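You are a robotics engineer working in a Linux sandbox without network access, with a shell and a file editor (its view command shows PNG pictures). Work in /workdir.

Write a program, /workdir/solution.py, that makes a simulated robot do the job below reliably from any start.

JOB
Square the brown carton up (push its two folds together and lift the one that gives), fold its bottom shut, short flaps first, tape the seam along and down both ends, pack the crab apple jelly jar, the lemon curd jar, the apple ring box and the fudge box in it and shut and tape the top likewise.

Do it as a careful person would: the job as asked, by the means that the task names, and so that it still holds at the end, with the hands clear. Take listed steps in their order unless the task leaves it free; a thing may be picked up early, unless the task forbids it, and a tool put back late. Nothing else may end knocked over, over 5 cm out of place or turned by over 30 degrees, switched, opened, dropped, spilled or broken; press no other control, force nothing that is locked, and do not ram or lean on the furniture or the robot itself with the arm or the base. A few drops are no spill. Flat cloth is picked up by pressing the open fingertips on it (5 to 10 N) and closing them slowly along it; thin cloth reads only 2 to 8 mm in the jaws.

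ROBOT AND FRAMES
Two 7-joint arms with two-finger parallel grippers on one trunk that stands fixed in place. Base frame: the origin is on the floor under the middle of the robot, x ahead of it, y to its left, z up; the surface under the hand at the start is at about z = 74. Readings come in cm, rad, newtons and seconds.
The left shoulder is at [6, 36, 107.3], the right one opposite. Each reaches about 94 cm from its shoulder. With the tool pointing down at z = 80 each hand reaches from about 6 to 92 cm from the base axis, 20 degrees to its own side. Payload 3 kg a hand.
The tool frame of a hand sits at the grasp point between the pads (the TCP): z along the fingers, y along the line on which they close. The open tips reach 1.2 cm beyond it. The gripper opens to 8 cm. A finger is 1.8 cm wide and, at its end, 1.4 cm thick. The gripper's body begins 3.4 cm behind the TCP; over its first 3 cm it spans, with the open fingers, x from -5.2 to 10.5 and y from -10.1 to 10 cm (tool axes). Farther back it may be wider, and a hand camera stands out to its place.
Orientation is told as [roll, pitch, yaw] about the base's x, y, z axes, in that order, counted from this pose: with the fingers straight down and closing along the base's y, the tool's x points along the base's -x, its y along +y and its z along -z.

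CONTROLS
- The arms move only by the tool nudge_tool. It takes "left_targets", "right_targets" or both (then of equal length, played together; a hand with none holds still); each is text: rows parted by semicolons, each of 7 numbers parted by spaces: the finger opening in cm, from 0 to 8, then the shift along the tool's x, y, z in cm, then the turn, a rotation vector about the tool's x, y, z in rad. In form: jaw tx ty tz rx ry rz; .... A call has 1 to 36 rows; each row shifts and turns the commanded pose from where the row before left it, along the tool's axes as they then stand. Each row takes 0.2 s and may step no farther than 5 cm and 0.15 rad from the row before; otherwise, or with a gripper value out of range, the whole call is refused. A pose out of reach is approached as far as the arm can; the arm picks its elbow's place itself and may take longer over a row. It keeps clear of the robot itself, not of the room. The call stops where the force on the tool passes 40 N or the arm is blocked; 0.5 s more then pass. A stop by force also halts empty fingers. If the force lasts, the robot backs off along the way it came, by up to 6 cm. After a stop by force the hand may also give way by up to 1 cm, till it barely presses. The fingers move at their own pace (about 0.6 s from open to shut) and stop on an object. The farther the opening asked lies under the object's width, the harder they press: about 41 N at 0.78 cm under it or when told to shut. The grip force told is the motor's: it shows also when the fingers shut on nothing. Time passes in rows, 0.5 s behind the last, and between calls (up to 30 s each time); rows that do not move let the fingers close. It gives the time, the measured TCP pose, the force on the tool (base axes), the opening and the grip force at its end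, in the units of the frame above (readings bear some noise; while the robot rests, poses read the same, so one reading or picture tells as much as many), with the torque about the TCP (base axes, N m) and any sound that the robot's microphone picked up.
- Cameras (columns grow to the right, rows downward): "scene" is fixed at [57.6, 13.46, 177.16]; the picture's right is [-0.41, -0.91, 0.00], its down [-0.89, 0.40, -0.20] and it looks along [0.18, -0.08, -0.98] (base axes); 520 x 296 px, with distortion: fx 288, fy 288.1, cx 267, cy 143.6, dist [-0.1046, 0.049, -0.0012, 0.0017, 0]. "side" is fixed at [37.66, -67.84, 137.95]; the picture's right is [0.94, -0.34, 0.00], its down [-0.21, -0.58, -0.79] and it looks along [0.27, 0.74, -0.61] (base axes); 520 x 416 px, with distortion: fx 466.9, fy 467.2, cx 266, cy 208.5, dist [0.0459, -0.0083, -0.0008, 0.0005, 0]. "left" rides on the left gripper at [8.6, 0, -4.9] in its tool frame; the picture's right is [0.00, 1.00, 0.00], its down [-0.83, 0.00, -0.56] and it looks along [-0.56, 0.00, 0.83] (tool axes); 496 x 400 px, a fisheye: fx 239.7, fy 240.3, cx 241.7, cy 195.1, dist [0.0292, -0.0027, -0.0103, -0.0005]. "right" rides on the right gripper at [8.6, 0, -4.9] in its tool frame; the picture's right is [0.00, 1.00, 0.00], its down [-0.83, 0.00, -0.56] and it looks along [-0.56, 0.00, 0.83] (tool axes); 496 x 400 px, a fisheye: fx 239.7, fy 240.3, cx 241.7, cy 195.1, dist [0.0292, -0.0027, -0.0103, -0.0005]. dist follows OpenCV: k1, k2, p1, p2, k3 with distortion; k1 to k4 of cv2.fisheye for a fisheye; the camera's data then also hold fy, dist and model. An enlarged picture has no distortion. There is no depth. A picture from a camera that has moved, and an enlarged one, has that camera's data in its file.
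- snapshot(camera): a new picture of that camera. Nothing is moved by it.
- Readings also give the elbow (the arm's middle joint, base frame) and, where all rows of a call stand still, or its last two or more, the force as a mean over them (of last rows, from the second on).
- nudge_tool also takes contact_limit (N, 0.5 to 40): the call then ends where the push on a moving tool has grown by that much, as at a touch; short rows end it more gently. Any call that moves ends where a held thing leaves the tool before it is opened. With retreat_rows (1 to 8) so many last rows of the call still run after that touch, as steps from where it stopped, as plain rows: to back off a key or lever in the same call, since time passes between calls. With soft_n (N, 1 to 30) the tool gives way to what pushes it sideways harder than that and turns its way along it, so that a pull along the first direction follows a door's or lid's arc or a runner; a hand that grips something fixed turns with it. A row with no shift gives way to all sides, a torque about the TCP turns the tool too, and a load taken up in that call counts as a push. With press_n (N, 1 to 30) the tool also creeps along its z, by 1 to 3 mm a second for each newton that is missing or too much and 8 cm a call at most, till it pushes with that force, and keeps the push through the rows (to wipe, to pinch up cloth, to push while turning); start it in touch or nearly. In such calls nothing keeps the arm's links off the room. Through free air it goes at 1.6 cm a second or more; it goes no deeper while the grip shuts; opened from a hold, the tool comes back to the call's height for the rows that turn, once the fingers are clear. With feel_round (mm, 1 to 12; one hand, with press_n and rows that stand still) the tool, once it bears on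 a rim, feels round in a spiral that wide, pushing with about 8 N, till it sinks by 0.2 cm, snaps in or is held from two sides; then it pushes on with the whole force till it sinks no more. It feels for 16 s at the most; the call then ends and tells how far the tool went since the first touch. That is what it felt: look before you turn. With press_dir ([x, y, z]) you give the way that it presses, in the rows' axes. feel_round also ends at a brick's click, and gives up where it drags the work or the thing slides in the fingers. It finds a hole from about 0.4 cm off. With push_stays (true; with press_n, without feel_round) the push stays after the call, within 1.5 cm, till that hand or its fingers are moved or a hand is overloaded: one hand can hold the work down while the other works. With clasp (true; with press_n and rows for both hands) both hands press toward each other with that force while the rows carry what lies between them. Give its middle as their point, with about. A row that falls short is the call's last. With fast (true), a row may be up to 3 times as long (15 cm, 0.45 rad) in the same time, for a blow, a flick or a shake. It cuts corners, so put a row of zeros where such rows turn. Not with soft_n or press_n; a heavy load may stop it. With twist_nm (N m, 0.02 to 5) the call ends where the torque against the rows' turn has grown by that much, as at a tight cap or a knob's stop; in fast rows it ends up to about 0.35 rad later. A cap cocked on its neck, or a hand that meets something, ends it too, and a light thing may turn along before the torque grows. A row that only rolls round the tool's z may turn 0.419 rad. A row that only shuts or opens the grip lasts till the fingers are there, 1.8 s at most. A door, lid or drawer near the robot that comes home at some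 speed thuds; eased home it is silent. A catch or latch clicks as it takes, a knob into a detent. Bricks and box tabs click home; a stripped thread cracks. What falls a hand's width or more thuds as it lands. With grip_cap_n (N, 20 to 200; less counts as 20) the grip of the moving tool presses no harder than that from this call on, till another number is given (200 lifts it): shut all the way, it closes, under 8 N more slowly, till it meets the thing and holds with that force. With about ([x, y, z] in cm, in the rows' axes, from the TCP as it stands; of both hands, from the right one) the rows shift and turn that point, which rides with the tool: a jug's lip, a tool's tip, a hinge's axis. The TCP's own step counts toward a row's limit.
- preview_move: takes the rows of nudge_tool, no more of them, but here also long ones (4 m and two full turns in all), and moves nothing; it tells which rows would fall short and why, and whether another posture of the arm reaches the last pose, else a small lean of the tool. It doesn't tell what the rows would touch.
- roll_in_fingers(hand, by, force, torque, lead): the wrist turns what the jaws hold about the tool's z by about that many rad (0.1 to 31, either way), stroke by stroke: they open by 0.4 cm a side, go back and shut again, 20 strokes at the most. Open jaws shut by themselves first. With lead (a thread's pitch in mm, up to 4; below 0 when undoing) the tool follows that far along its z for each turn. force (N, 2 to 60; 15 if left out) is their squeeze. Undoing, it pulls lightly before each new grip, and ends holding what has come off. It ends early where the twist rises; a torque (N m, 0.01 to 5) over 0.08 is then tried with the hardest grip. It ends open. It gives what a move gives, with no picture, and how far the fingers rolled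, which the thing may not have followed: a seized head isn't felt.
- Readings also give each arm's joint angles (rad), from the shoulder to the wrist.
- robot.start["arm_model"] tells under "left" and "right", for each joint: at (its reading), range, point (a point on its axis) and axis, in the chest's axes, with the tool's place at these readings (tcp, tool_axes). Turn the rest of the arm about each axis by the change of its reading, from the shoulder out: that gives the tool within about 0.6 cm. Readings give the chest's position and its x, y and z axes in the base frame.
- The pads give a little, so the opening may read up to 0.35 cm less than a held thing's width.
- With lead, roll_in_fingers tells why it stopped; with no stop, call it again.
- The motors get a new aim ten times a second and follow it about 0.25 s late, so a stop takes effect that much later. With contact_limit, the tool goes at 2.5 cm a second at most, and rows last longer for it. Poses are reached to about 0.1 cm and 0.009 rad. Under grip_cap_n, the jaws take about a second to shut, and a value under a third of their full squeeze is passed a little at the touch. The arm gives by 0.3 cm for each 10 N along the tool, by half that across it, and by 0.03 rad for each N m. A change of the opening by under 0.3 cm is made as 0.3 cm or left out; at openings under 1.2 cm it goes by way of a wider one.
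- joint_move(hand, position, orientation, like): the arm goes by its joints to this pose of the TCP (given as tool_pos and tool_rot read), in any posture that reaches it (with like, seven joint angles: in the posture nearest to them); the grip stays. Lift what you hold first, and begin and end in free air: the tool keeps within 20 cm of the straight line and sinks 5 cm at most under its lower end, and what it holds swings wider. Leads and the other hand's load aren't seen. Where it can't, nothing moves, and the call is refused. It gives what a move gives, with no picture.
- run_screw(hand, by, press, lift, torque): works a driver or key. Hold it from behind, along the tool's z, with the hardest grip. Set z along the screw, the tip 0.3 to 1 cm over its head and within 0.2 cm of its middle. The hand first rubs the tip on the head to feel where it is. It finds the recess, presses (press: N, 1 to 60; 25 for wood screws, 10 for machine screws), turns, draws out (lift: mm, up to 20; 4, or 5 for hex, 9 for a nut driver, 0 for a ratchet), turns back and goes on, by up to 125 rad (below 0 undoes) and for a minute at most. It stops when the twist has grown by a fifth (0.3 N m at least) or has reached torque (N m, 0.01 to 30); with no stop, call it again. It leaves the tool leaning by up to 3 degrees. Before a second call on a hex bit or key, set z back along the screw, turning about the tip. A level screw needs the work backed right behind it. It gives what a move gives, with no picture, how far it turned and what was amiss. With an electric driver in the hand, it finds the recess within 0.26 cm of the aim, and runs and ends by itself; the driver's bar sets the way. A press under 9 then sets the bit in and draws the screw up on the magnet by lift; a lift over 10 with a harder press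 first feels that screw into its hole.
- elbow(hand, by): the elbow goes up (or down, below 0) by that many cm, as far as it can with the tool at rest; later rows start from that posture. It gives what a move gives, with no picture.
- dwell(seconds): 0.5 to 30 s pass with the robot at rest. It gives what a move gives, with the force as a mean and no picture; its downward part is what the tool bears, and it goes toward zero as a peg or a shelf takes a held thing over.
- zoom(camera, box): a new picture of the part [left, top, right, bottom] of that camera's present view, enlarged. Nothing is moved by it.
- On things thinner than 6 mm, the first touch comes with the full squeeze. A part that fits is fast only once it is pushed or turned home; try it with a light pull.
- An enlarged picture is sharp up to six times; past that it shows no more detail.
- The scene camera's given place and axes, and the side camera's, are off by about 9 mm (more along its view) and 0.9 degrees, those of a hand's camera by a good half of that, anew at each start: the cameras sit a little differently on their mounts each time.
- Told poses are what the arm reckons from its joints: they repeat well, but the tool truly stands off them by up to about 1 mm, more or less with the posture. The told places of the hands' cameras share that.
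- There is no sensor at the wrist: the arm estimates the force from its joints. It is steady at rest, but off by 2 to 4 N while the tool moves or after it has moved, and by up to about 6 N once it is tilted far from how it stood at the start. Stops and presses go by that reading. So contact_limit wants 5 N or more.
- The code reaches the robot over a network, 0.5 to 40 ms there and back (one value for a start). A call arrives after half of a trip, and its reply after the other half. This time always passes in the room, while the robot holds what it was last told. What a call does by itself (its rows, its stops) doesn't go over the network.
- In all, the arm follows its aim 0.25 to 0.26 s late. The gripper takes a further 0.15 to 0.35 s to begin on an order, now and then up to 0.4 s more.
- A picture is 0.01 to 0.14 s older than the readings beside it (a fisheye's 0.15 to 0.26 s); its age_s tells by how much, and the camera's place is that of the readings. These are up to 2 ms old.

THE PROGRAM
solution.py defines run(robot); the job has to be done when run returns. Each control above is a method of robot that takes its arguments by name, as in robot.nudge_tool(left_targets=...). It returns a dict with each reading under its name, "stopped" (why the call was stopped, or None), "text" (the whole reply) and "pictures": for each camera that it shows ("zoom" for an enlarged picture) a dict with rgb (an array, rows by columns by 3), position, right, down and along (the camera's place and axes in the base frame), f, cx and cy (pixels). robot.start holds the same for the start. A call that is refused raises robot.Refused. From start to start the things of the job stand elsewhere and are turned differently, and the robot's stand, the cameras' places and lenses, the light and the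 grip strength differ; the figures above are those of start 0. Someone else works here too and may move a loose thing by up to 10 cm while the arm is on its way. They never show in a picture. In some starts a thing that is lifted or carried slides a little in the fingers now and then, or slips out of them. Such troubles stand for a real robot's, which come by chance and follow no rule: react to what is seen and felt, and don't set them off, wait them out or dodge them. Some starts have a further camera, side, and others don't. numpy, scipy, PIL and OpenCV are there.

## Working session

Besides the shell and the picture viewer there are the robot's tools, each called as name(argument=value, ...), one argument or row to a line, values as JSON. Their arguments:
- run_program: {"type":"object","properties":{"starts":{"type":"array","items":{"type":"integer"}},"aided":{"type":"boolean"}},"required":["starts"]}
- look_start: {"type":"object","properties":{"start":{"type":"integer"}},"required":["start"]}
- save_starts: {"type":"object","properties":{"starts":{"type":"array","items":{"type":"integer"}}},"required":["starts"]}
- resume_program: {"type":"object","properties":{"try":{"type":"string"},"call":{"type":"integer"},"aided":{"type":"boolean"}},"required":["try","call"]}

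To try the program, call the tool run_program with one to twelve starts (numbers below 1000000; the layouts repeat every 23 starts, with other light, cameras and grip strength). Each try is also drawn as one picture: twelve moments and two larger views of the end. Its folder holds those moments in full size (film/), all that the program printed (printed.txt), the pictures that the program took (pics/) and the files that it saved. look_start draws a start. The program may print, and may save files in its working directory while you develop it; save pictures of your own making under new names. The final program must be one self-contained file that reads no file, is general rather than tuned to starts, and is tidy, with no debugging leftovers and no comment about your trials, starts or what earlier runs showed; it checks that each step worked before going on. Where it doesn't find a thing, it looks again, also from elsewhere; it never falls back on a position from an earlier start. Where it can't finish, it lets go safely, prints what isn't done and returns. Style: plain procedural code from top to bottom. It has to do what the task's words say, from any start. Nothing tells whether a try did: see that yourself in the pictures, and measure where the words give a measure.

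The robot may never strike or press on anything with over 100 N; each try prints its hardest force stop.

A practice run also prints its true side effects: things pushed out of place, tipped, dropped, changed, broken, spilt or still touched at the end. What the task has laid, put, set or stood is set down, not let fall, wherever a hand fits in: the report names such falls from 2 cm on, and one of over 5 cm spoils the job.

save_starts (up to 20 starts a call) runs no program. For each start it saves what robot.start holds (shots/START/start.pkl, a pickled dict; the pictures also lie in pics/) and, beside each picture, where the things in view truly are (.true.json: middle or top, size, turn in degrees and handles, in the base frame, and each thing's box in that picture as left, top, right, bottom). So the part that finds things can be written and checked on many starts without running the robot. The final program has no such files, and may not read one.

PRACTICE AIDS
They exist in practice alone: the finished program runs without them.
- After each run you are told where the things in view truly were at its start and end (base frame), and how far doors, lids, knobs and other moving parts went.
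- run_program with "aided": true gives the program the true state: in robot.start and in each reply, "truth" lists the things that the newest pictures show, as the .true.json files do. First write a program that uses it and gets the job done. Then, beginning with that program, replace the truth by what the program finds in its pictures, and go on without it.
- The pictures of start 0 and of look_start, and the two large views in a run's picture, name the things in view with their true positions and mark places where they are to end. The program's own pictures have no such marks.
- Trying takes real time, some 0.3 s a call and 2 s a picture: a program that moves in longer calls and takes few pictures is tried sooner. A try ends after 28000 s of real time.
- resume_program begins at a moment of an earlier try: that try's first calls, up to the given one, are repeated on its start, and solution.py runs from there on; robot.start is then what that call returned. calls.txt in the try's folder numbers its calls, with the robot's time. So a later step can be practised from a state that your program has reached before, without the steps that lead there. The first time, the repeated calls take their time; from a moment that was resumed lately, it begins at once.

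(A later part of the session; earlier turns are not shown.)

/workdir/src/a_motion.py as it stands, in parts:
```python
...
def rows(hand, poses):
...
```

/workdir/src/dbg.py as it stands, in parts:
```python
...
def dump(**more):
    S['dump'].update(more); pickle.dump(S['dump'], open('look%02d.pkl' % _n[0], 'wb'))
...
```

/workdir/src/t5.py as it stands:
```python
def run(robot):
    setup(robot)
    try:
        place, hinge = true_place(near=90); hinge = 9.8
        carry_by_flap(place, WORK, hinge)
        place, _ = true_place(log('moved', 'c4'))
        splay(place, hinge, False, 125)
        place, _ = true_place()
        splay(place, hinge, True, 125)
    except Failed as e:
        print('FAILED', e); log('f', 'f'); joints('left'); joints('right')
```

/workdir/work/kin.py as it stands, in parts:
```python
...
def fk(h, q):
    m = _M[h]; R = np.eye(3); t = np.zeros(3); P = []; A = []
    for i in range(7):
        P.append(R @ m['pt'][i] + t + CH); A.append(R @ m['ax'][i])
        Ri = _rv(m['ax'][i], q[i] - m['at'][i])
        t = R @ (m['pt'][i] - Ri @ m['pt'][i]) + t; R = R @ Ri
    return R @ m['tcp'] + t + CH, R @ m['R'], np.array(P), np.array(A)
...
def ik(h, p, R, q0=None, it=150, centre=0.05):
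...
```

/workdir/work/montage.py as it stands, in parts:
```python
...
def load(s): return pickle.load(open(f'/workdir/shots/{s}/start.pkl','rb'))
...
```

```bash
cd /workdir; cat src/b_vision.py src/b2_find.py
```

```text
# ---------------------------------------------------------------- pictures

FOCAL, CENTRE, SIZE = 280.0, np.array([400.0, 190.0]), (800, 350)
SIGHT = 13.0                # a view is aimed so far above its camera's axis, which keeps the fingers out of it
CAMERA_AT, CAMERA_TILT = np.array([8.6, 0.0, -4.9]), 34.0
PIXELS = np.dstack([*((np.mgrid[:SIZE[1], :SIZE[0]][::-1] - CENTRE[:, None, None]) / FOCAL), np.ones(SIZE[::-1])])
MOUNT = {hand: np.zeros(6) for hand in HANDS}       # by how much each camera is off its told place and axes


def make_view(hand, picture):
    """A hand camera's picture without its distortion, with its hues measured against the table's."""
    tilt = rot([1, 0, 0], SIGHT)
    ray = PIXELS @ tilt.T
    spread = np.hypot(ray[..., 0], ray[..., 1]) + 1e-9
    angle = np.arctan2(spread, ray[..., 2])
    scale = angle * np.polyval([*picture['dist'][::-1], 1], angle ** 2) / spread
    rgb = cv2.remap(picture['rgb'].astype(np.float32), np.float32(ray[..., 0] * scale * picture['f'] + picture['cx']),
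                    np.float32(ray[..., 1] * scale * picture['fy'] + picture['cy']), cv2.INTER_CUBIC)
    rgb = cv2.GaussianBlur(np.maximum(rgb, 0), (0, 0), 0.7)
    view = dict(hand=hand, rgb=rgb, eye=np.array(picture['position']),
                axes=tilt.T @ np.array([picture['right'], picture['down'], picture['along']]))
    level = np.log(cv2.GaussianBlur(rgb, (0, 0), 1.0) + 6)
    hue = level[..., [0, 2]] - level[..., [1]]
    x, y = on_plane(view, 0)
    green = (x > 58) & (x < 90) & (abs(y) < 55) & (hue.max(axis=2) < -0.05)
    if green.sum() > 3000:
        S['green', hand] = np.median(hue[green], axis=0)
    view['red'], view['blue'] = np.moveaxis(hue - S['green', hand], 2, 0)
    view['light'] = rgb.max(axis=2)
    return view


def camera(view, mount=None):
    mount = MOUNT[view['hand']] if mount is None else mount
    return view['eye'] + mount[:3] @ view['axes'], Rot.from_rotvec(np.radians(mount[3:])).as_matrix() @ view['axes']


def project(view, points, mount=None):
    eye, axes = camera(view, mount)
    seen = (points - eye) @ axes.T
    return seen[..., :2] / np.maximum(seen[..., 2:], 0.5) * FOCAL + CENTRE


def on_plane(view, height):
    """For each pixel, the x and y that it shows at a height over the table."""
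    eye, axes = camera(view)
    ray = PIXELS @ axes
    return np.moveaxis(eye[:2] + ray[..., :2] * (TABLE + height - eye[2]) / np.minimum(ray[..., 2:], -1e-3), 2, 0)


def sample(image, pixels):
    pixels = np.float32(pixels)
    return cv2.remap(np.float32(image), pixels[..., 0], pixels[..., 1], cv2.INTER_LINEAR)


# ---------------------------------------------------------------- models: lists of prisms, each as its two end faces

def block(origin, axes, *spans):
    (x0, x1), (y0, y1), (z0, z1) = spans
    return origin + np.array([[[x0, y0, z], [x1, y0, z], [x1, y1, z], [x0, y1, z]] for z in (z0, z1)]) @ np.array(axes)


def drum(origin, axes, centre, radius, span):
    ring = np.arange(0, 360, 18)
    return origin + np.array([np.column_stack([centre[0] + radius * cos(ring), centre[1] + radius * sin(ring), ring * 0 + z])
                              for z in span]) @ np.array(axes)


def footing(place):
    return at(place, 0, 0, 0), (heading(place[2]), heading(place[2] + 90), UP)


def carton_walls(origin, along, across, axis, flaps, under):
    """The walls round an axis, with the flaps at the axis' end and at its start folded in by their angles."""
    corners = [origin + a * LONG / 2 * along + b * SHORT / 2 * across for a, b in ((1, -1), (1, 1), (-1, 1), (-1, -1), (1, -1))]
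    solids = []
    for k, angle in enumerate(flaps):
        middle, run = (corners[k] + corners[k + 1]) / 2, unit(corners[k + 1] - corners[k])
        out = np.cross(run, axis)
        half, high = (LONG / 2, WALL / 2) if k % 2 else (SHORT / 2, WALL / 2 - STEP)
        solids.append(block(middle, (run, out, axis), (-half, half), (0, CARD), (-high, high)))
        for end, fold in ((axis, angle), (-axis, under)):
            solids.append(block(middle + high * end, (run, out * cos(fold) + end * sin(fold), end * cos(fold) - out * sin(fold)),
                                (SLOT - half, half - SLOT), (0, CARD), (0, FLAP)))
    return solids


def lying_carton(q):
    """The carton on a long wall: the place of its middle and the angle by which it is opened."""
    along = heading(q[2])
    across = UP * sin(q[3]) - along * cos(q[3])
    return carton_walls(at(q, 0, 0, CARD + SHORT / 2 * sin(q[3])), along, across, np.cross(along, UP), [0] * 4, 0)


def upright_carton(q, hinge):
    """The carton on its open or its shut flaps: its place, its skew and the angles of its upper flaps."""
    return carton_walls(at(q, 0, 0, hinge - WALL / 2), heading(q[2]), heading(q[2] + 90 + q[3]), UP, q[4:], 0 if hinge > WALL + 3 else 90)


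def good_model(q, size):
    if size[0] == size[1]:
        return [drum(*footing(q), (0, 0), size[0] / 2, (0, size[2]))]
    return [block(*footing(q), (-size[0] / 2, size[0] / 2), (-size[1] / 2, size[1] / 2), (0, size[2]))]


def gun_model(origin, axes):
    return [block(origin, axes, (-6, 7), (-1.1, 1.1), (-1.5, 1.5)), drum(origin, axes, ROLL_AT, 5.5, (-2.4, 2.4)),
            drum(origin, axes, ROLL_AT, 3.8, (-2.4, 2.5)), drum(origin, axes, ROLLER_AT, ROLLER, (-2.5, 2.5))]


def lying_gun(q):
    return gun_model(at(q, 0, 0, GUN_AXIS), footing(q)[1])


# ---------------------------------------------------------------- fitting models to views

def silhouette(view, solids, shrink=1):
    mask = np.zeros((SIZE[1] // shrink, SIZE[0] // shrink), np.uint8)
    for solid in solids:
        pixels = np.clip((project(view, solid.reshape(-1, 3)) + 0.5) / shrink - 0.5, -2000, 2000)
        cv2.fillConvexPoly(mask, cv2.convexHull(np.int32(pixels * 8)), 1, shift=3)
    return mask > 0


def cover(views, scores, model, q, steps):
    """Change the model's numbers in ever finer steps until its silhouettes cover the most score."""
    scores = [cv2.resize(np.float32(score), (SIZE[0] // 2, SIZE[1] // 2), interpolation=cv2.INTER_AREA) for score in scores]

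    def worth(numbers):
        solids = model(numbers)
        return sum(score[silhouette(view, solids, 2)].sum() for view, score in zip(views, scores))

    q = np.array(q, float)
    best = worth(q)
    for scale in (1, 0.5, 0.25, 0.12):
        for _ in range(8):
            before = best
            for change in np.vstack([np.diag(steps), -np.diag(steps)]) * scale:
                if change.any() and (value := worth(q + change)) > best:
                    q, best = q + change, value
            if best == before:
                break
    return q, best


def edge_points(view, solids):
    """Points on the edges that the view shows, as the two corners that they lie between and their share of the way."""
    corners = np.vstack([solid.reshape(-1, 3) for solid in solids])
    pairs, first = [], 0
    for solid in solids:
        n = solid.shape[1]
        pairs += [(first + face + k, first + face + (k + 1) % n) for face in (0, n) for k in range(n)]
        pairs += [(first + k, first + n + k) for k in range(n) if n == 4]
        first += 2 * n
    pairs = np.array(pairs)
    counts = np.rint(np.linalg.norm(corners[pairs[:, 0]] - corners[pairs[:, 1]], axis=1) / 0.8).astype(int)
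    share = np.concatenate([(np.arange(n) + 0.5) / max(n, 1) for n in counts])[:, None]
    start, end = np.repeat(pairs, counts, axis=0).T
    points = corners[start] * (1 - share) + corners[end] * share
    eye = camera(view)[0]
    pixels = project(view, points)
    seen = np.all((pixels > 12) & (pixels < np.array(SIZE) - 12), axis=1)
    for solid in solids:
        planes = ConvexHull(solid.reshape(-1, 3)).equations
        rate = (points - eye) @ planes[:, :3].T
        reach = -(planes[:, :3] @ eye + planes[:, 3] + 0.01) / np.where(abs(rate) < 1e-9, 1e-9, rate)
        seen &= np.where(rate < 0, reach, 0).max(axis=1) > np.where(rate >= 0, reach, 1).min(axis=1).clip(None, 1)
    return start[seen], end[seen], share[seen]


def edge_offsets(view, pixels, normals, sigma):
    """How far along its normal each point lies from the picture's edges nearby, and how sure that is."""
    offsets = np.arange(-math.ceil(2.5 * sigma) - 2, math.ceil(2.5 * sigma) + 3)
    line = pixels[:, None] + offsets[None, :, None] * normals[:, None]
    beside = 1.5 * normals[:, None, ::-1] * [1, -1]
    level = np.log(sum(sample(view['rgb'], line + k * beside) for k in (-1, 0, 1)) / 3 + 20)
    slope = level[:, 2:] - level[:, :-2]
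    mean = slope.mean(axis=2)
    strength = np.sqrt(mean ** 2 + 3 * ((slope - mean[..., None]) ** 2).sum(axis=2))
    before, here, after = strength[:, :-2], strength[:, 1:-1], strength[:, 2:]
    where = offsets[2:-2] + np.clip((before - after) / np.minimum(before - 2 * here + after, -1e-6) / 2, -0.5, 0.5)
    weight = ((here > before) & (here >= after)) * np.minimum(here / 0.25, 1) ** 2 * np.exp(-where ** 2 / (2 * sigma ** 2))
    total = weight.sum(axis=1)
    return (weight * where).sum(axis=1) / (total + 1e-9), total / (total + 0.15)


def fit_edges(views, model, q, doubt, sigmas=(4, 3, 2, 2, 1.4, 1.4, 1, 1), mount=None):
    """Move the model's edges onto those in the views; doubt tells how far each number may be off. Gives the share of edges found too."""
    q, start_q, doubt = np.array(q, float), np.array(q, float), np.array(doubt, float)
    for sigma in sigmas:
        variants = [q] + list(q + 0.01 * np.diag(doubt))
        corners = [np.vstack([solid.reshape(-1, 3) for solid in model(v)]) for v in variants]
        normal_matrix, right_side, found = np.eye(len(q)), (start_q - q) / doubt, []
        for view in views:
            start, end, share = edge_points(view, model(q))
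            if not len(start):
                continue
            pixels = np.array([project(view, c[start] * (1 - share) + c[end] * share, mount and mount(view, v))
                               for c, v in zip(corners, variants)])
            run = project(view, corners[0][start] * (0.99 - share) + corners[0][end] * (share + 0.01), mount and mount(view, q)) - pixels[0]
            normals = run[:, ::-1] * [1, -1] / (np.linalg.norm(run, axis=1, keepdims=True) + 1e-9)
            offset, sure = edge_offsets(view, pixels[0], normals, sigma)
            effect = ((pixels[1:] - pixels[0]) * normals).sum(axis=2) / 0.01
            normal_matrix += effect * sure @ effect.T / (3 * sigma) ** 2
            right_side += effect * sure @ offset / (3 * sigma) ** 2
            found.append(sure)
        q += np.linalg.solve(normal_matrix, right_side) * doubt
    return q, np.concatenate(found).mean() if found else 0.0


# ---------------------------------------------------------------- finding things

GRID = np.dstack([*np.mgrid[40:101, -80:81], np.full((61, 161), TABLE)])      # the table's plane, cm by cm


def view_pose(eye, target):
    sight = np.asarray(target, float) - eye
    r = frame(sight, np.cross(UP, sight)) @ rot([0, 1, 0], CAMERA_TILT - SIGHT)
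    return eye - r @ CAMERA_AT, r


def look(*hands):
    wait(0.5)
    return [make_view(h, S['robot'].snapshot(camera=h)['pictures'][h]) for h in hands or HANDS]


def coloured(view, colour):
    red, blue = view['red'], view['blue']
    return (view['light'] > 14) & {
        'table': lambda: (red > -0.12) & (red < 0.07 + 0.3 * blue) & (abs(blue) < 0.24),
        'brown': lambda: (red > 0.2) & (red < 0.7) & (blue < -0.02) & (red > 0.15 - 0.3 * blue),
        'orange': lambda: (red > 0.55) & (red < 1.05) & (blue < -0.6) & (red > 0.3 - 0.25 * blue),
        'red': lambda: (red > 0.6) & (blue > 0.6 - 0.75 * red) & (blue > -0.6) & (blue < 0.35),
        'yellow': lambda: (red > 0.05) & (red < 0.2 - 0.25 * blue) & (blue < -0.5),
        'green': lambda: (red < -0.1) & (blue < -0.28),
        'purple': lambda: (red > 0.2) & (blue > 0.38) & (blue > 0.6 * red),
    }[colour]()


def over_table(view, height=0):
    x, y = on_plane(view, height)
    near, right, left = S['table']
    return (x > near) & (x < near + 42) & (y > right) & (y < left)


def on_grid(views, masks, height):
    """For each point of the grid, the share of the views seeing it in which it lies in the mask."""
    hits, seen = 0, 0
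    for view, mask in zip(views, masks):
        pixels = project(view, GRID + height * UP)
        hits = hits + sample(cv2.blur(np.float32(mask), (3, 3)), pixels)
        seen = seen + sample(view['light'] > 3, pixels)
    return hits / np.maximum(seen, 1)


def densest(views, masks, height, radius):
    density = cv2.GaussianBlur(on_grid(views, masks, height), (0, 0), radius / 2)
    return GRID[np.unravel_index(density.argmax(), density.shape)][:2]


def find_table(views):
    """The table's near edge and its ends, and how far each point of the grid is from anything but bare table."""
    bare = np.uint8(on_grid(views, [coloured(v, 'table') for v in views], 0) > 0.45)
    _, labels, stats, _ = cv2.connectedComponentsWithStats(cv2.morphologyEx(bare, cv2.MORPH_OPEN, np.ones((3, 3))))
    top = np.isin(labels, [k for k, area in enumerate(stats[:, 4]) if k and area > 400])
    if not top.any():
        raise Failed('the table is not to be seen')
    x, y = np.where(top, GRID[..., 0], 999), np.where(top, GRID[..., 1], np.nan)[22:45]
    S['table'] = np.percentile(x.min(axis=0)[top.any(axis=0)], 35), np.median(np.nanmin(y, axis=1)), np.median(np.nanmax(y, axis=1))
    S['room'] = cv2.distanceTransform(np.pad(np.uint8(top), 1), cv2.DIST_L2, 5)[1:-1, 1:-1]


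def best_cover(views, scores, model, starts, steps):
    return max((cover(views, scores, model, q, steps) for q in starts), key=lambda result: result[1])[0]


def share_of(views, masks, solids):
    inside = [silhouette(view, solids) for view in views]
    return sum((mask & area).sum() for mask, area in zip(masks, inside)) / max(sum(area.sum() for area in inside), 400)


def find_gun(views):
    orange = [coloured(v, 'orange') & over_table(v, 5) for v in views]
    own = [coloured(v, 'red') | mask for v, mask in zip(views, orange)]
    scores = [np.where(mask, 1.0, -1.0) for mask in own]
    roll = densest(views, orange, 5, 8)
    place = best_cover(views, scores, lambda q: lying_gun([*(q[:2] - (rot(UP, q[2]) @ ROLL_AT)[:2]), q[2]]),
                       [[*roll, yaw] for yaw in range(-60, 61, 20)], [1, 1, 5])
    place[:2] -= (rot(UP, place[2]) @ ROLL_AT)[:2]
    place, _ = fit_edges(views, lying_gun, place, [0.5, 0.5, 2])
    return place if share_of(views, own, lying_gun(place)[:1]) > 0.7 and share_of(views, own, lying_gun(place)[1:2]) > 0.7 else None


def find_good(name, views):
    size, colour = GOODS[name]['size'], GOODS[name]['colour']
    own = [coloured(v, colour) & over_table(v, 3) for v in views]
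    if colour == 'red':
        own = [mask & ~(cv2.dilate(np.uint8(silhouette(v, lying_gun(S['gun']))), np.ones((13, 13))) > 0) for v, mask in zip(views, own)]
    scores = [np.where(mask, 1.0, np.where(coloured(v, 'table') | coloured(v, 'brown'), -1.0, 0.2)) for v, mask in zip(views, own)]
    middle = densest(views, own, size[2] * 0.6, 4)
    turn = 0 if size[0] == size[1] else 12

    def model(q):
        return good_model(q, size)

    place = best_cover(views, scores, model, [[*middle, yaw] for yaw in range(0, 180, 45 if turn else 180)], [1, 1, turn])
    place, _ = fit_edges(views, model, place, [0.3, 0.3, 4], sigmas=(3, 2, 2, 1.4))
    bare = share_of(views, [coloured(v, 'table') for v in views], model(place))
    return place if share_of(views, own, model(place)) > 0.25 and bare < 0.15 else None


def carton_scores(views):
    scores = []
    for view in views:
        card = coloured(view, 'brown') | coloured(view, 'orange')
        scores.append(np.where(card, over_table(view), np.where(coloured(view, 'table'), -1.0, -0.3)))
    return scores


def calibrate(views):
    """Find the flat carton and, from how it looks from all sides, how each camera sits on its hand."""
    def model(q):
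        return lying_carton([*q[:3], FLAT])

    def mount(view, q):
        return q[3:9] if view['hand'] == 'left' else q[9:]

    middle = densest(views, [coloured(v, 'brown') & over_table(v) for v in views], 1, 16)
    place = best_cover(views, carton_scores(views), model, [[*middle, yaw] for yaw in (60, 90, 120)], [2, 2, 6])
    q, found = fit_edges(views, model, [*place, *np.zeros(12)], [1, 1, 2] + [0.4] * 12, (7, 6, 5, 4, 3, 3, 2, 2, 1.4, 1.4, 1, 1), mount)
    MOUNT.update(left=q[3:9], right=q[9:])
    return np.array([*q[:3], FLAT]), found


def find_carton(views, model, guess, steps, doubt):
    q, _ = cover(views, carton_scores(views), model, guess, steps)
    return fit_edges(views, model, q, doubt)
```

```bash
cd /workdir; cat src/dbg.py src/t8.py work/kin.py vis/t5.py vis/v.py; cat work/col.py
```

```text
# ---- development only
import pickle, time as _time
from PIL import Image
USE_TRUTH = True
TRUE = {}
def _note_truth(r):
    T = {t['name'].replace('brown carton ', ''): t for t in r.get('truth', [])}
    return T
def snap_truth(need=None):
    T = {}
    for cam in S.setdefault('dcams', ['scene', 'side']) + ['left', 'right']:
        try: T.update(_note_truth(S['robot'].snapshot(camera=cam)))
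        except S['robot'].Refused: S['dcams'] = ['scene']
        if need is None or need(T): break
    return T
_n = [0]
def look(*hands):
    wait(0.5)
    R = {h: S['robot'].snapshot(camera=h) for h in hands or HANDS}
    TRUE.clear()
    for r in R.values(): TRUE.update(_note_truth(r))
    _n[0] += 1
    S['dump'] = dict(pics={h: dict(r['pictures'][h]) for h, r in R.items()}, truth=TRUE, poses={h: pose(h) for h in HANDS}, time=S['now']['time'],
                     mount={h: m.copy() for h, m in MOUNT.items()}, table=S.get('table'), gun=S.get('gun'), goods=S.get('goods'))
    dump()
    print('  look %d t%.0f' % (_n[0], S['now']['time']), *['%s off %s q %s' % (h[0], np.round(pose(h)[0] - S['cmd'][h][0], 2), np.round(S['now'][h + '_joint angles'], 1).tolist()) for h in R])
    for h in R:
        if S['now'][h + '_grip_force'] < 5: S['cmd'][h] = pose(h)
    return [make_view(h, r['pictures'][h]) for h, r in R.items()]
def dump(**more):
    S['dump'].update(more); pickle.dump(S['dump'], open('look%02d.pkl' % _n[0], 'wb'))
def heard():
    h = S['heard'].replace('heard: ', ' '); S['heard'] = ''
    return h
def log(tag):
    print(tag, 't%.0f' % S['now']['time'], *['%s F%s d%s g%.2f' % (h[0], np.round(force(h)).astype(int).tolist(), np.round(pose(h)[0] - S['cmd'][h][0], 2).tolist(), gap(h)) for h in HANDS], heard())
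def true_lying(T):
    if 'back wall' in T and ('left wall' in T or 'right wall' in T):
        w = T.get('left wall') or T['right wall']
        yaw = 90 + wrap(bearing(T['back wall']['axis']), 180)
        th = 180 - T['back wall']['now']
        c = np.array(T['back wall']['centre']) + SHORT / 2 * cos(th) * heading(yaw)
        return np.array([c[0], c[1], yaw, th])
def true_upright(T, guess, hinge):
    e = 'bottom' if hinge > 12 else 'top'
    N = ['%s %s flap' % (k, e) for k in ('left', 'right', 'front', 'back')]
    if not all(n in T for n in N[2:]): return None
    f, b = T[N[2]], T[N[3]]
    c = (np.array(f['pivot']) + b['pivot']) / 2
    yaw = guess[2] + wrap(bearing(f['axis']) - guess[2], 180)
    d = np.array(f['pivot']) - c
    q = np.array([c[0], c[1], yaw, wrap(bearing(d) - yaw - 90, 180), *guess[4:]], float)
    for n in N:
        if n in T:
            k = int(round((bearing(np.array(T[n]['pivot']) - c) - yaw) / 90)) % 4
            q[4 + k] = T[n]['now']
    return q
_see_lying, _see_upright, _find_gun, _find_good = see_lying, see_upright, find_gun, find_good
def _compare(tag, q, t, **more):
    dump(kind=tag, true=t, **more)
    print(tag, 'true', None if t is None else np.round(t, 1).tolist(), 'err', None if t is None or q is None else np.round(q - t, 2).tolist())
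    return t if USE_TRUTH and t is not None else q
def see_lying(guess):
    q = _see_lying(guess); t = true_lying(TRUE)
    if t is None and TRUE: TRUE.update(snap_truth(lambda T: true_lying(T) is not None)); t = true_lying(TRUE)
    return _compare('lying', q, t, guess=guess)
def see_upright(guess, hinge):
    q = _see_upright(guess, hinge); t = true_upright(TRUE, guess, hinge)
    if t is None and TRUE: TRUE.update(snap_truth(lambda T: true_upright({**TRUE, **T}, guess, hinge) is not None)); t = true_upright(TRUE, guess, hinge)
    return _compare('upright', q, t, guess=guess, hinge=hinge)
def find_gun(views):
    g = TRUE.get('red tape gun'); q = _find_gun(views)
    return _compare('gun', q, g and np.array([*g['handles'][0][:2], g['yaw']]))
def find_good(name, views):
    g = TRUE.get(name); q = _find_good(name, views)
    t = g and np.array([*g['centre'][:2], g['yaw'] if q is None else q[2] + wrap(g['yaw'] - q[2], 180) * ('box' in name)])
    return _compare(name, q, t)
_calibrate = calibrate
def calibrate(views):
    q, found = _calibrate(views)
    print('mount', {h: np.round(m, 2).tolist() for h, m in MOUNT.items()}, 'found %.2f' % found, 'table', S['table'])
    return _compare('flat', q, true_lying(TRUE)), found


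def run(robot):
    setup(robot)
    rng = np.random.default_rng(1); out = []
    for k in range(420):
        c = [np.array([74, -6, 96.]), np.array([68, -8, 112.]), np.array([52, -15, 117.])][k % 3]
        d = heading(rng.uniform(70, 170)) * rng.uniform(4, 24) + UP * rng.uniform(-14, 10)
        r = rot(heading(rng.uniform(150, 260)), rng.uniform(0, 50)) @ down(rng.uniform(-150, 30))
        t = S['robot'].preview_move(left_targets=rows('left', [(c + d, r)]))['text']
        out.append((c + d, r, t))
    pickle.dump((out, {h: S['now'][h + '_joint angles'] for h in HANDS}), open('probe.pkl', 'wb'))
"""offline arm model"""
import pickle
from lib import *
_st = pickle.load(open('/workdir/shots/0/start.pkl', 'rb'))
AM = _st['arm_model']; CH = np.array([0, 0, 107.31])
def _rv(a, t):
    K = np.array([[0, -a[2], a[1]], [a[2], 0, -a[0]], [-a[1], a[0], 0]])
    return np.eye(3) + math.sin(t) * K + (1 - math.cos(t)) * K @ K
_M = {h: dict(at=np.array(m['at']), ax=[unit(a) for a in m['axis']], pt=np.array(m['point']), tcp=np.array(m['tcp']), R=np.array(m['tool_axes']).T, rng=np.array(m['range'])) for h, m in AM.items()}
def fk(h, q):
    m = _M[h]; R = np.eye(3); t = np.zeros(3); P = []; A = []
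    for i in range(7):
        P.append(R @ m['pt'][i] + t + CH); A.append(R @ m['ax'][i])
        Ri = _rv(m['ax'][i], q[i] - m['at'][i])
        t = R @ (m['pt'][i] - Ri @ m['pt'][i]) + t; R = R @ Ri
    return R @ m['tcp'] + t + CH, R @ m['R'], np.array(P), np.array(A)
def margin(h, q):
    r = _M[h]['rng']; return np.minimum(q - r[:, 0], r[:, 1] - q)
def ik(h, p, R, q0=None, it=150, centre=0.05):
    m = _M[h]; q = (m['at'] if q0 is None else np.array(q0, float)).copy(); r = m['rng']
    for k in range(it):
        pp, RR, P, A = fk(h, q)
        e = np.r_[(p - pp) / 30, Rot.from_matrix(R @ RR.T).as_rotvec()]
        J = np.vstack([np.cross(A, pp - P).T / 30, A.T])
        Ji = J.T @ np.linalg.inv(J @ J.T + 1e-3 * np.eye(6))
        g = np.exp(-(q - r[:, 0]) / 0.3) - np.exp(-(r[:, 1] - q) / 0.3)
        g[2] -= 0.03 * q[2]
        dq = Ji @ e + (np.eye(7) - Ji @ J) @ g * (centre * 10 if k < it - 15 else 0)
        n = np.abs(dq).max()
        q = np.clip(q + dq * min(1, 0.25 / (n + 1e-9)), r[:, 0], r[:, 1])
        if n < 1e-4: break
    pp, RR, P, A = fk(h, q)
    return q, np.linalg.norm(p - pp) + 30 * Rot.from_matrix(R @ RR.T).magnitude()
def track(h, poses, q0=None, verbose=True):
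    q = q0; out = []
    for i, (p, R) in enumerate(poses):
        q, e = ik(h, np.array(p, float), R, q, it=150 if i == 0 else 40)
        P = fk(h, q)[2]
        if verbose: print(np.round(p, 1), 'q', np.round(q, 2), 'err %.1f' % e, 'm %.2f' % margin(h, q).min(), 'elbow', np.round(P[3]), 'wrist', np.round(P[4]))
        out.append((q, e))
    return out
from v import *
sys.path.insert(0,'/workdir/work')
import importlib.util
ns={}; exec(open('/workdir/work/kin.py').read().replace('from lib import *',''),globals())
# survey and look poses
for h in HANDS:
    P=[view_pose(np.array(e)*[1,SIDE[h],1]+TABLE*UP,np.array(t)*[1,SIDE[h],1]+TABLE*UP) for e,t in (((52, 32, 40), (72, 30, 0)), ((66, 28, 32), (71, -2, 0)), ((82, 27, 30), (69, 0, 0)))]
    P+=[eyes(pl,top)[h] for pl,top in (([71,-19,90],1),([71,-11,90],16),([71,-11,90],24.6),([71,-3,45],24.6),([71,-3,45],10))]
    track(h,P)
import sys, pickle, json, glob, time
src=''.join(open('/workdir/src/'+f).read() for f in ('a_motion.py','b_vision.py'))
import os
for f in ('b2_find.py','c_steps.py'):
    if os.path.exists('/workdir/src/'+f): src+=open('/workdir/src/'+f).read()
exec(compile(src,'sol','exec'))
from PIL import Image
np.set_printoptions(precision=2,suppress=True,linewidth=170)
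def shot(s):
    st=pickle.load(open(f'/workdir/shots/{s}/start.pkl','rb'))
    T={}
    for f in glob.glob(f'/workdir/shots/{s}/pics/*.true.json'):
        for t in json.load(open(f))['things']: T[t['name'].replace('brown carton ','')]=t
    for h in HANDS: MOUNT[h][:]=0
    return [make_view(h,st['pictures'][h]) for h in HANDS],T
def flat_truth(T):
    if 'back wall' in T and 'left wall' in T:
        b,l=np.array(T['back wall']['centre']),np.array(T['left wall']['centre'])
        yaw=bearing(l-b); return np.array([*((b+l)/2-1.5*heading(yaw))[:2],yaw,2.0])
def draw(view,solids,k=2,crop=True,col=(0,255,255)):
    im=cv2.resize(np.clip(view['rgb'],0,255).astype(np.uint8),None,fx=k,fy=k,interpolation=cv2.INTER_CUBIC)
    if not solids: return im
    c=np.vstack([s.reshape(-1,3) for s in solids]); a,b,t=edge_points(view,solids)
    px=(project(view,c[a]*(1-t)+c[b]*t)+0.5)*k-0.5
    for p in px: cv2.circle(im,tuple(np.int32(p*8)),5,col,-1,cv2.LINE_AA,3)
    if crop and len(px):
        lo=np.maximum(px.min(0)-25,0).astype(int); hi=(px.max(0)+25).astype(int); im=im[lo[1]:hi[1],lo[0]:hi[0]]
    return im
def sheet(ims,cols,name='/tmp/a.png',h=None,labels=None):
    if h: ims=[cv2.resize(i,(max(1,int(i.shape[1]*h/i.shape[0])),h),interpolation=cv2.INTER_AREA) for i in ims]
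    H=max(i.shape[0] for i in ims); W=max(i.shape[1] for i in ims)
    out=np.zeros((H*math.ceil(len(ims)/cols),W*cols,3),np.uint8)
    for n,i in enumerate(ims):
        out[n//cols*H:n//cols*H+i.shape[0],n%cols*W:n%cols*W+i.shape[1]]=i
        if labels: cv2.putText(out,str(labels[n]),(n%cols*W+3,n//cols*H+14),0,0.5,(255,255,0),1)
    Image.fromarray(out).save(name)


def _box(x, y, z, yaw=0):
    lo, hi = np.array([x, y, z], float).T
    return (lo + hi) / 2, (hi - lo) / 2, rot([0, 0, 1], yaw)
def hand_boxes(jaw, BUMP):
    j = jaw / 2
    return {'f1': _box((-.9, .9), (j, j + 1.4), (-3.4, 1.2)), 'f2': _box((-.9, .9), (-j - 1.4, -j), (-3.4, 1.2)),
            'f1b': _box((-1.05, 1.05), (j, j + 2.6), (-3.4, -1.5)), 'f2b': _box((-1.05, 1.05), (-j - 2.6, -j), (-3.4, -1.5)),
            'body0': _box((-2.2, 2.2), (-10.1, 10.1), (-5.5, -3.4)), 'body': _box((-3.15, 3.15), (-10.1, 10.1), (-10.5, -5.5)),
            'dark': _box((-5.2, -3), (-1.6, 1.6), (-8.5, -4.3)), 'cam': _box((7.3, 10.5), (-1.3, 1.3), (-8.5, -4.7)), 'arm': _box((3, 8), (-1, 1), (-9.5, -7.5)),
            'l7a': _box((-4.4, 4.4), (-2, 2), (-17, -10.5)), 'l7b': _box((-2, 2), (-4.4, 4.4), (-17, -10.5)), 'l7c': _box((-3.3, 3.3), (-3.3, 3.3), (-17, -10.5)),
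            'bump': _box((-9.2, 0), (-2.5, 2.5), (-16.5, -12), BUMP), 'l6': _box((-4.5, 4.5), (-4.5, 4.5), (-28, -17))}
_G = np.array([[a, b, c] for a in np.linspace(-1, 1, 5) for b in np.linspace(-1, 1, 9) for c in np.linspace(-1, 1, 5) if max(abs(a), abs(b), abs(c)) == 1])
def placed(boxes, p, R):
    return {k: (p + R @ Q @ c, h, R @ Q) for k, (c, h, Q) in boxes.items()}
def clearance(A, Bx):
    best = (99, '', '')
    for ka, a in A.items():
        for kb, b in Bx.items():
            if np.linalg.norm(a[0] - b[0]) - np.linalg.norm(a[1]) - np.linalg.norm(b[1]) > best[0]: continue
            for u, v in ((a, b), (b, a)):
                q = np.abs((u[0] + (_G * u[1]) @ u[2].T - v[0]) @ v[2]) - v[1]
                d = (np.linalg.norm(np.maximum(q, 0), axis=1) + np.minimum(q.max(1), 0)).min()
                if d < best[0]: best = (round(float(d), 2), ka, kb)
    return best
def hands_gap(l, r, jl=4, jr=4):
    return clearance(placed(hand_boxes(jl, -52), *l), placed(hand_boxes(jr, 52), *r))
```

```bash
cd /workdir; cat > vis/t6.py <<'EOF'
from v import *
exec(open('/workdir/work/kin.py').read().replace('from lib import *',''),globals())
out,J=pickle.load(open('/workdir/runs/058_start24/probe.pkl','rb'))
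print(J)
import collections,re
print(collections.Counter(re.sub(r'[-\d.]+','#',t)[:220] for _,_,t in out).most_common(12))
for p,r,t in out[:6]: print(p,t)
print(fk('right',np.array(J['right'])))
EOF
cd vis; python3 t6.py
```

```text
{'left': [-0.056, -0.12, 0.171, 2.234, 0.023, 1.03, -0.422], 'right': [0.429, 0.771, -0.019, 1.302, 0.014, 1.066, -1.937]}
[('every row is in reach', 201), ('left hand would fall short: row # (row #: the arm would meet the other arm; short by # cm and # rad; no clear posture reaches the last pose from here)', 132), ('left hand would fall short: row # (row #: the arm would meet the other arm; short by # cm and # rad; no clear posture reaches the last pose from here; it does with the tool turned by [#, #, #] rad about the base axes)', 84), ('left hand would fall short: row # (row #: the arm would meet the other arm; short by # cm and # rad; another posture of the arm reaches the last pose)', 3)]
[62.09 13.69 85.46] every row is in reach
[ 57.17  -2.43 111.19] left hand would fall short: row 1 (row 1: the arm would meet the other arm; short by 7.2 cm and 0.157 rad; no clear posture reaches the last pose from here)
[ 47.56   4.26 110.28] every row is in reach
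[ 73.94   3.25 100.01] left hand would fall short: row 1 (row 1: the arm would meet the other arm; short by 4.0 cm and 0.122 rad; no clear posture reaches the last pose from here; it does with the tool turned by [-0.227, -0.105, 0.052] rad about the base axes)
[ 50.04  -3.58 110.99] left hand would fall short: row 1 (row 1: the arm would meet the other arm; short by 11.4 cm and 0.314 rad; no clear posture reaches the last pose from here)
[ 48.69  -9.62 117.96] left hand would fall short: row 1 (row 1: the arm would meet the other arm; short by 14.6 cm and 0.332 rad; no clear posture reaches the last pose from here)
(array([74.1 , -5.96, 92.3 ]), array([[ 0.7 , -0.71,  0.  ],
       [-0.71, -0.7 ,  0.  ],
       [ 0.  , -0.  , -1.  ]]), array([[  6.  , -36.  , 107.31],
       [  6.  , -36.  , 107.31],
       [ 26.02, -26.84, 129.97],
       [ 31.46, -24.52, 124.22],
       [ 65.96,  -9.48, 112.98],
       [ 65.96,  -9.48, 112.98],
       [ 74.07,  -5.97, 102.3 ]]), array([[ 0.  ,  0.  ,  1.  ],
       [-0.42,  0.91,  0.  ],
       [ 0.63,  0.29,  0.72],
       [-0.4 ,  0.91, -0.01],
       [ 0.8 ,  0.35, -0.48],
       [-0.4 ,  0.92, -0.  ],
       [ 0.  ,  0.  , -1.  ]]))
```

```bash
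cd /workdir; cat > vis/t6.py <<'EOF'
from v import *
exec(open('/workdir/work/kin.py').read().replace('from lib import *',''),globals())
out,J=pickle.load(open('/workdir/runs/058_start24/probe.pkl','rb'))
import re
def pts(h,q):
    p,R,P,A=fk(h,np.array(q))
    return dict(S=P[0],E0=P[2],E=P[3],W=P[4],W7=P[6],T=p,R=R,z=R[:,2])
def seg(a,b,c,d):
    t=np.linspace(0,1,25)[:,None]
    return np.linalg.norm((a+(b-a)*t)[:,None]-(c+(d-c)*t)[None],axis=2).min()
Rr=pts('right',J['right'])
rows_=[]
for p,r,t in out:
    q,e=ik('left',p,r,J['left'])
    L=pts('left',q)
    m=re.search(r'short by ([\d.]+) cm and ([\d.]+) rad',t)
    rows_.append((L,'every' in t,m and float(m[1]),m and float(m[2]),'another' in t,e))
pickle.dump((rows_,Rr),open('/tmp/rows.pkl','wb'))
def segs(X): return {'EW':(X['E'],X['W']),'W':(X['W'],X['W']),'WW7':(X['W'],X['W7']),'W7T':(X['W7'],X['T']),'T':(X['T'],X['T']),'W7':(X['W7'],X['W7']),'WT':(X['W'],X['T']),'W7up':(X['W7']-10*X['z'],X['W7'])}
F={}
for a in segs(Rr):
    for b in segs(Rr):
        F[a,b]=np.array([seg(*segs(L)[a],*segs(Rr)[b]) for L,*_ in rows_])
ok=np.array([r[1] for r in rows_])
res=[]
for k,f in F.items():
    thr=np.sort(f[ok])[0]
    res.append(((f[~ok]<thr).sum(),k,round(thr,1),np.sort(f[ok])[:4].round(1)))
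for r in sorted(res,key=lambda r:-r[0])[:20]: print(r)
print((~ok).sum(), max(r[5] for r in rows_))
EOF
cd vis; python3 t6.py
```

```text
(np.int64(99), ('W7T', 'EW'), np.float64(11.3), array([11.3, 11.7, 12.1, 12.3]))
(np.int64(97), ('W7T', 'W'), np.float64(14.9), array([14.9, 15.9, 16.1, 16.3]))
(np.int64(89), ('WT', 'W'), np.float64(14.9), array([14.9, 16. , 16.1, 16.3]))
(np.int64(84), ('WT', 'EW'), np.float64(11.3), array([11.3, 12.1, 12.3, 12.7]))
(np.int64(80), ('T', 'W'), np.float64(14.9), array([14.9, 16.1, 16.3, 16.8]))
(np.int64(79), ('T', 'EW'), np.float64(11.3), array([11.3, 12.1, 12.3, 12.7]))
(np.int64(68), ('WW7', 'W'), np.float64(15.8), array([15.8, 16.4, 16.5, 17.4]))
(np.int64(67), ('W7up', 'W'), np.float64(15.3), array([15.3, 16.2, 16.8, 17.4]))
(np.int64(66), ('W7', 'W'), np.float64(15.9), array([15.9, 16.8, 17.1, 17.4]))
(np.int64(41), ('W7up', 'EW'), np.float64(11.7), array([11.7, 12.8, 13.7, 15. ]))
(np.int64(36), ('WW7', 'EW'), np.float64(11.7), array([11.7, 12.9, 13.7, 15. ]))
(np.int64(35), ('W7', 'EW'), np.float64(11.7), array([11.7, 12.9, 13.7, 15. ]))
(np.int64(23), ('EW', 'EW'), np.float64(19.0), array([19. , 19. , 19.1, 19.3]))
(np.int64(23), ('W', 'EW'), np.float64(19.0), array([19. , 19. , 19.1, 19.3]))
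(np.int64(20), ('EW', 'W'), np.float64(19.0), array([19. , 19. , 19.1, 19.3]))
(np.int64(20), ('W', 'W'), np.float64(19.0), array([19. , 19. , 19.1, 19.3]))
(np.int64(20), ('W7up', 'WW7'), np.float64(10.2), array([10.2, 10.2, 11.3, 11.3]))
(np.int64(19), ('WW7', 'WW7'), np.float64(10.2), array([10.2, 10.2, 11.3, 11.3]))
(np.int64(17), ('T', 'WW7'), np.float64(7.2), array([ 7.2,  9. , 10.6, 10.8]))
(np.int64(17), ('W7', 'WW7'), np.float64(10.2), array([10.2, 10.2, 11.3, 11.3]))
219 2.07280400409474
```

```bash
cd /workdir; cat > vis/t7.py <<'EOF'
from v import *
rows_,Rr=pickle.load(open('/tmp/rows.pkl','rb'))
ok=np.array([r[1] for r in rows_])
def seg(a,b,c,d):
    t=np.linspace(0,1,21)[:,None]
    return np.linalg.norm((a+(b-a)*t)[:,None]-(c+(d-c)*t)[None],axis=2).min()
def segs(X):
    R,T=X['R'],X['T']
    f=lambda v:T+R@np.array(v,float)
    return {'EW':(X['E'],X['W']),'W':(X['W'],X['W']),'WW7':(X['W'],X['W7']),'l7':(f([0,0,-20.7]),f([0,0,-10])),'fing':(f([0,0,-3]),f([0,0,1])),
    'body':(f([0,-8,-6]),f([0,8,-6])),'cam':(f([9,0,-6.5]),f([3,0,-7])),'SE':(X['S'],X['E'])}
A=segs(Rr)
F={(a,b):np.array([seg(*segs(L)[a],*A[b]) for L,*_ in rows_]) for a in A for b in A}
left=~ok.copy(); 
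for it in range(8):
    res=sorted([((f[left]<f[ok].min()).sum(),k,round(f[ok].min(),1)) for k,f in F.items()],key=lambda r:-r[0])
    print(res[:3]); n,k,thr=res[0]
    left&=~(F[k]<F[k][ok].min())
    print(left.sum())
for k,f in F.items(): print(k,np.sort(f[ok])[:3].round(1),np.sort(f[~ok])[:1].round(1)) if np.sort(f[~ok])[0]<np.sort(f[ok])[0]-3 else 0
sh=np.array([r[2] or 0 for r in rows_])
print(np.sort(sh[left]))
EOF
cd vis; python3 t7.py
```

```text
[(np.int64(104), ('cam', 'W'), np.float64(18.2)), (np.int64(91), ('fing', 'EW'), np.float64(11.3)), (np.int64(86), ('cam', 'EW'), np.float64(14.8))]
115
[(np.int64(43), ('fing', 'EW'), np.float64(11.3)), (np.int64(32), ('cam', 'EW'), np.float64(14.8)), (np.int64(25), ('body', 'EW'), np.float64(8.4))]
72
[(np.int64(12), ('body', 'W'), np.float64(12.8)), (np.int64(9), ('l7', 'W'), np.float64(15.3)), (np.int64(8), ('EW', 'EW'), np.float64(19.0))]
60
[(np.int64(9), ('l7', 'W'), np.float64(15.3)), (np.int64(8), ('EW', 'EW'), np.float64(19.0)), (np.int64(8), ('W', 'EW'), np.float64(19.0))]
51
[(np.int64(8), ('cam', 'EW'), np.float64(14.8)), (np.int64(7), ('fing', 'W'), np.float64(14.6)), (np.int64(7), ('body', 'EW'), np.float64(8.4))]
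43
[(np.int64(7), ('fing', 'W'), np.float64(14.6)), (np.int64(3), ('EW', 'EW'), np.float64(19.0)), (np.int64(3), ('EW', 'W'), np.float64(19.0))]
36
[(np.int64(3), ('EW', 'EW'), np.float64(19.0)), (np.int64(3), ('EW', 'W'), np.float64(19.0)), (np.int64(3), ('EW', 'WW7'), np.float64(17.1))]
33
[(np.int64(1), ('body', 'EW'), np.float64(8.4)), (np.int64(1), ('body', 'SE'), np.float64(12.9)), (np.int64(1), ('cam', 'SE'), np.float64(19.2))]
32
('EW', 'EW') [19.  19.  19.1] [14.4]
('EW', 'W') [19.  19.  19.1] [14.4]
('EW', 'WW7') [17.1 17.7 18.1] [12.6]
('EW', 'l7') [17.3 17.5 18.3] [12.8]
('EW', 'fing') [19.9 20.3 21. ] [15.7]
('EW', 'body') [18.8 19.1 19.2] [14.]
('EW', 'cam') [21.7 21.7 22.1] [16.6]
('W', 'EW') [19.  19.  19.1] [14.4]
('W', 'W') [19.  19.  19.1] [14.4]
('W', 'WW7') [17.1 17.7 18.1] [12.6]
('W', 'l7') [17.3 17.5 18.3] [12.8]
('W', 'fing') [19.9 20.3 21. ] [15.7]
('W', 'body') [18.8 19.1 19.2] [14.]
('W', 'cam') [21.7 21.7 22.1] [16.6]
('WW7', 'EW') [11.7 12.8 13.7] [4.7]
('WW7', 'W') [15.8 16.4 16.5] [7.8]
('WW7', 'WW7') [10.2 10.2 11.3] [6.2]
('WW7', 'l7') [ 9.5 10.2 11.3] [5.6]
('l7', 'EW') [11.7 12.8 13.7] [4.6]
('l7', 'W') [15.3 16.2 16.8] [7.4]
('l7', 'WW7') [10.2 10.2 11.3] [6.2]
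('l7', 'l7') [ 9.5 10.2 11.3] [5.6]
('l7', 'cam') [11.9 12.8 13.5] [8.8]
('fing', 'EW') [11.3 11.6 12.1] [4.2]
('fing', 'W') [14.6 15.4 16. ] [4.7]
('body', 'EW') [ 8.4  9.3 10.3] [0.3]
('body', 'W') [12.8 13.  13.5] [3.4]
('body', 'WW7') [5.4 6.5 7.5] [0.3]
('body', 'l7') [5.4 6.1 7.5] [1.1]
('cam', 'EW') [14.8 14.8 16. ] [6.6]
('cam', 'W') [18.2 18.3 19.3] [7.2]
('cam', 'WW7') [10.7 10.8 13. ] [6.7]
('cam', 'l7') [10.7 10.8 13. ] [7.]
('cam', 'SE') [19.2 19.7 19.9] [15.8]
('SE', 'W') [48.  48.6 48.6] [45.]
('SE', 'WW7') [48.  48.6 48.6] [45.]
('SE', 'body') [55.2 55.9 56.2] [51.5]
('SE', 'cam') [57.7 59.  59.1] [54.7]
('SE', 'SE') [46.5 48.1 48.2] [42.9]
[0.4 0.5 0.9 1.1 1.2 1.2 1.3 1.4 1.4 1.6 1.7 1.7 2.  2.1 2.3 2.5 2.6 2.7 2.7 2.9 3.1 3.5 3.6 4.4 4.4 4.4 4.7 4.8 4.9 6.3 7.3 7.9]
```

```bash
cd /workdir; cat > vis/t7.py <<'EOF'
from v import *
exec(open('/workdir/work/kin.py').read().replace('from lib import *',''),globals())
out,J=pickle.load(open('/workdir/runs/058_start24/probe.pkl','rb'))
rows_,Rr=pickle.load(open('/tmp/rows.pkl','rb'))
p0,r0,_,_=fk('left',np.array(J['left']))
def pts(h,q):
    p,R,P,A=fk(h,np.array(q))
    return dict(S=P[0],E0=P[2],E=P[3],W=P[4],W7=P[6],T=p,R=R,z=R[:,2],A=A)
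B=[]
for (p,r,t),row in zip(out,rows_):
    if row[1]: continue
    f=1-row[2]/np.linalg.norm(p-p0); rv=Rot.from_matrix(r0.T@r).as_rotvec(); g=1-row[3]/np.linalg.norm(rv)
    pp=p0+(p-p0)*f; rr=r0@Rot.from_rotvec(rv*f).as_matrix()
    q,e=ik('left',pp,rr,J['left'])
    B.append((pts('left',q),f,g))
print(np.round(np.percentile([b[1]-b[2] for b in B],[0,10,50,90,100]),3))
pickle.dump(B,open('/tmp/B.pkl','wb'))
def seg(a,b,c,d):
    t=np.linspace(0,1,21)[:,None]
    return np.linalg.norm((a+(b-a)*t)[:,None]-(c+(d-c)*t)[None],axis=2).min()
def segs(X):
    R,T=X['R'],X['T']
    f=lambda v:T+R@np.array(v,float)
    return {'EW':(X['E'],X['W']),'W':(X['W'],X['W']),'WW7':(X['W'],X['W7']),'l7':(f([0,0,-20.7]),f([0,0,-10])),'fing':(f([0,0,-3]),f([0,0,1])),
    'body':(f([0,-8,-6]),f([0,8,-6])),'cam':(f([9,0,-6.5]),f([3,0,-7])),'axis':(f([0,0,-20.7]),f([0,0,0]))}
A=segs(Rr)
for a in A:
    for b in ('EW','W','WW7','axis'):
        f=np.array([seg(*segs(L)[a],*A[b]) for L,*_ in B]); print(a,b,np.percentile(f,[0,10,25,50,75,90,100]).round(1))
EOF
cd vis; python3 t7.py
```

```text
[-0.04 -0.01 -0.    0.01  0.09]
EW EW [19.5 25.4 28.9 31.1 32.5 33.9 36.6]
EW W [19.5 26.  30.5 33.2 36.  38.6 49.8]
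EW WW7 [17.9 25.9 30.5 33.2 36.  38.6 49.8]
EW axis [18.  28.2 32.7 35.7 39.5 42.9 55.9]
W EW [19.5 25.4 28.9 31.1 32.5 33.9 36.6]
W W [19.5 26.  30.5 33.2 36.  38.6 49.8]
W WW7 [17.9 25.9 30.5 33.2 36.  38.6 49.8]
W axis [18.  28.2 32.7 35.7 39.5 42.9 55.9]
WW7 EW [13.9 18.1 19.1 20.5 22.7 23.7 25.4]
WW7 W [16.1 18.7 19.9 22.5 23.8 25.4 38.1]
WW7 WW7 [11.2 17.4 19.6 22.5 23.8 25.4 38.1]
WW7 axis [11.1 17.5 21.3 23.5 26.9 30.5 44.8]
l7 EW [13.9 17.5 19.1 20.5 22.7 23.7 25.4]
l7 W [15.8 18.  19.9 22.5 23.8 25.4 38.1]
l7 WW7 [11.2 17.4 19.6 22.5 23.8 25.4 38.1]
l7 axis [11.1 17.5 21.3 23.5 26.9 30.5 44.8]
fing EW [11.1 14.6 16.5 18.5 20.8 22.9 27.6]
fing W [13.7 16.9 18.  19.4 21.8 23.3 31. ]
fing WW7 [ 9.3 14.8 16.5 18.5 20.5 22.  31. ]
fing axis [ 8.3 14.4 17.4 20.8 23.9 26.  39.1]
body EW [ 7.7 13.7 14.6 15.7 16.9 18.3 23.6]
body W [12.5 15.4 15.9 17.1 18.6 20.3 33.6]
body WW7 [ 6.8 14.1 15.6 16.4 18.3 19.7 33.6]
body axis [ 4.4 13.8 16.4 18.8 22.1 24.3 40.4]
cam EW [15.6 19.1 20.7 21.7 23.  24.  25.4]
cam W [16.6 21.  21.7 23.  24.2 24.9 37.1]
cam WW7 [13.4 19.1 21.3 22.8 24.  24.9 37.1]
cam axis [12.4 18.8 22.4 24.7 27.5 30.  44.3]
axis EW [11.6 14.9 16.5 18.  19.9 22.2 23.4]
axis W [14.4 16.8 17.8 18.9 21.3 22.8 31.2]
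axis WW7 [ 9.8 14.6 16.7 18.5 20.6 22.  31.2]
axis axis [ 8.4 14.6 17.7 20.9 24.2 26.1 39.2]
```

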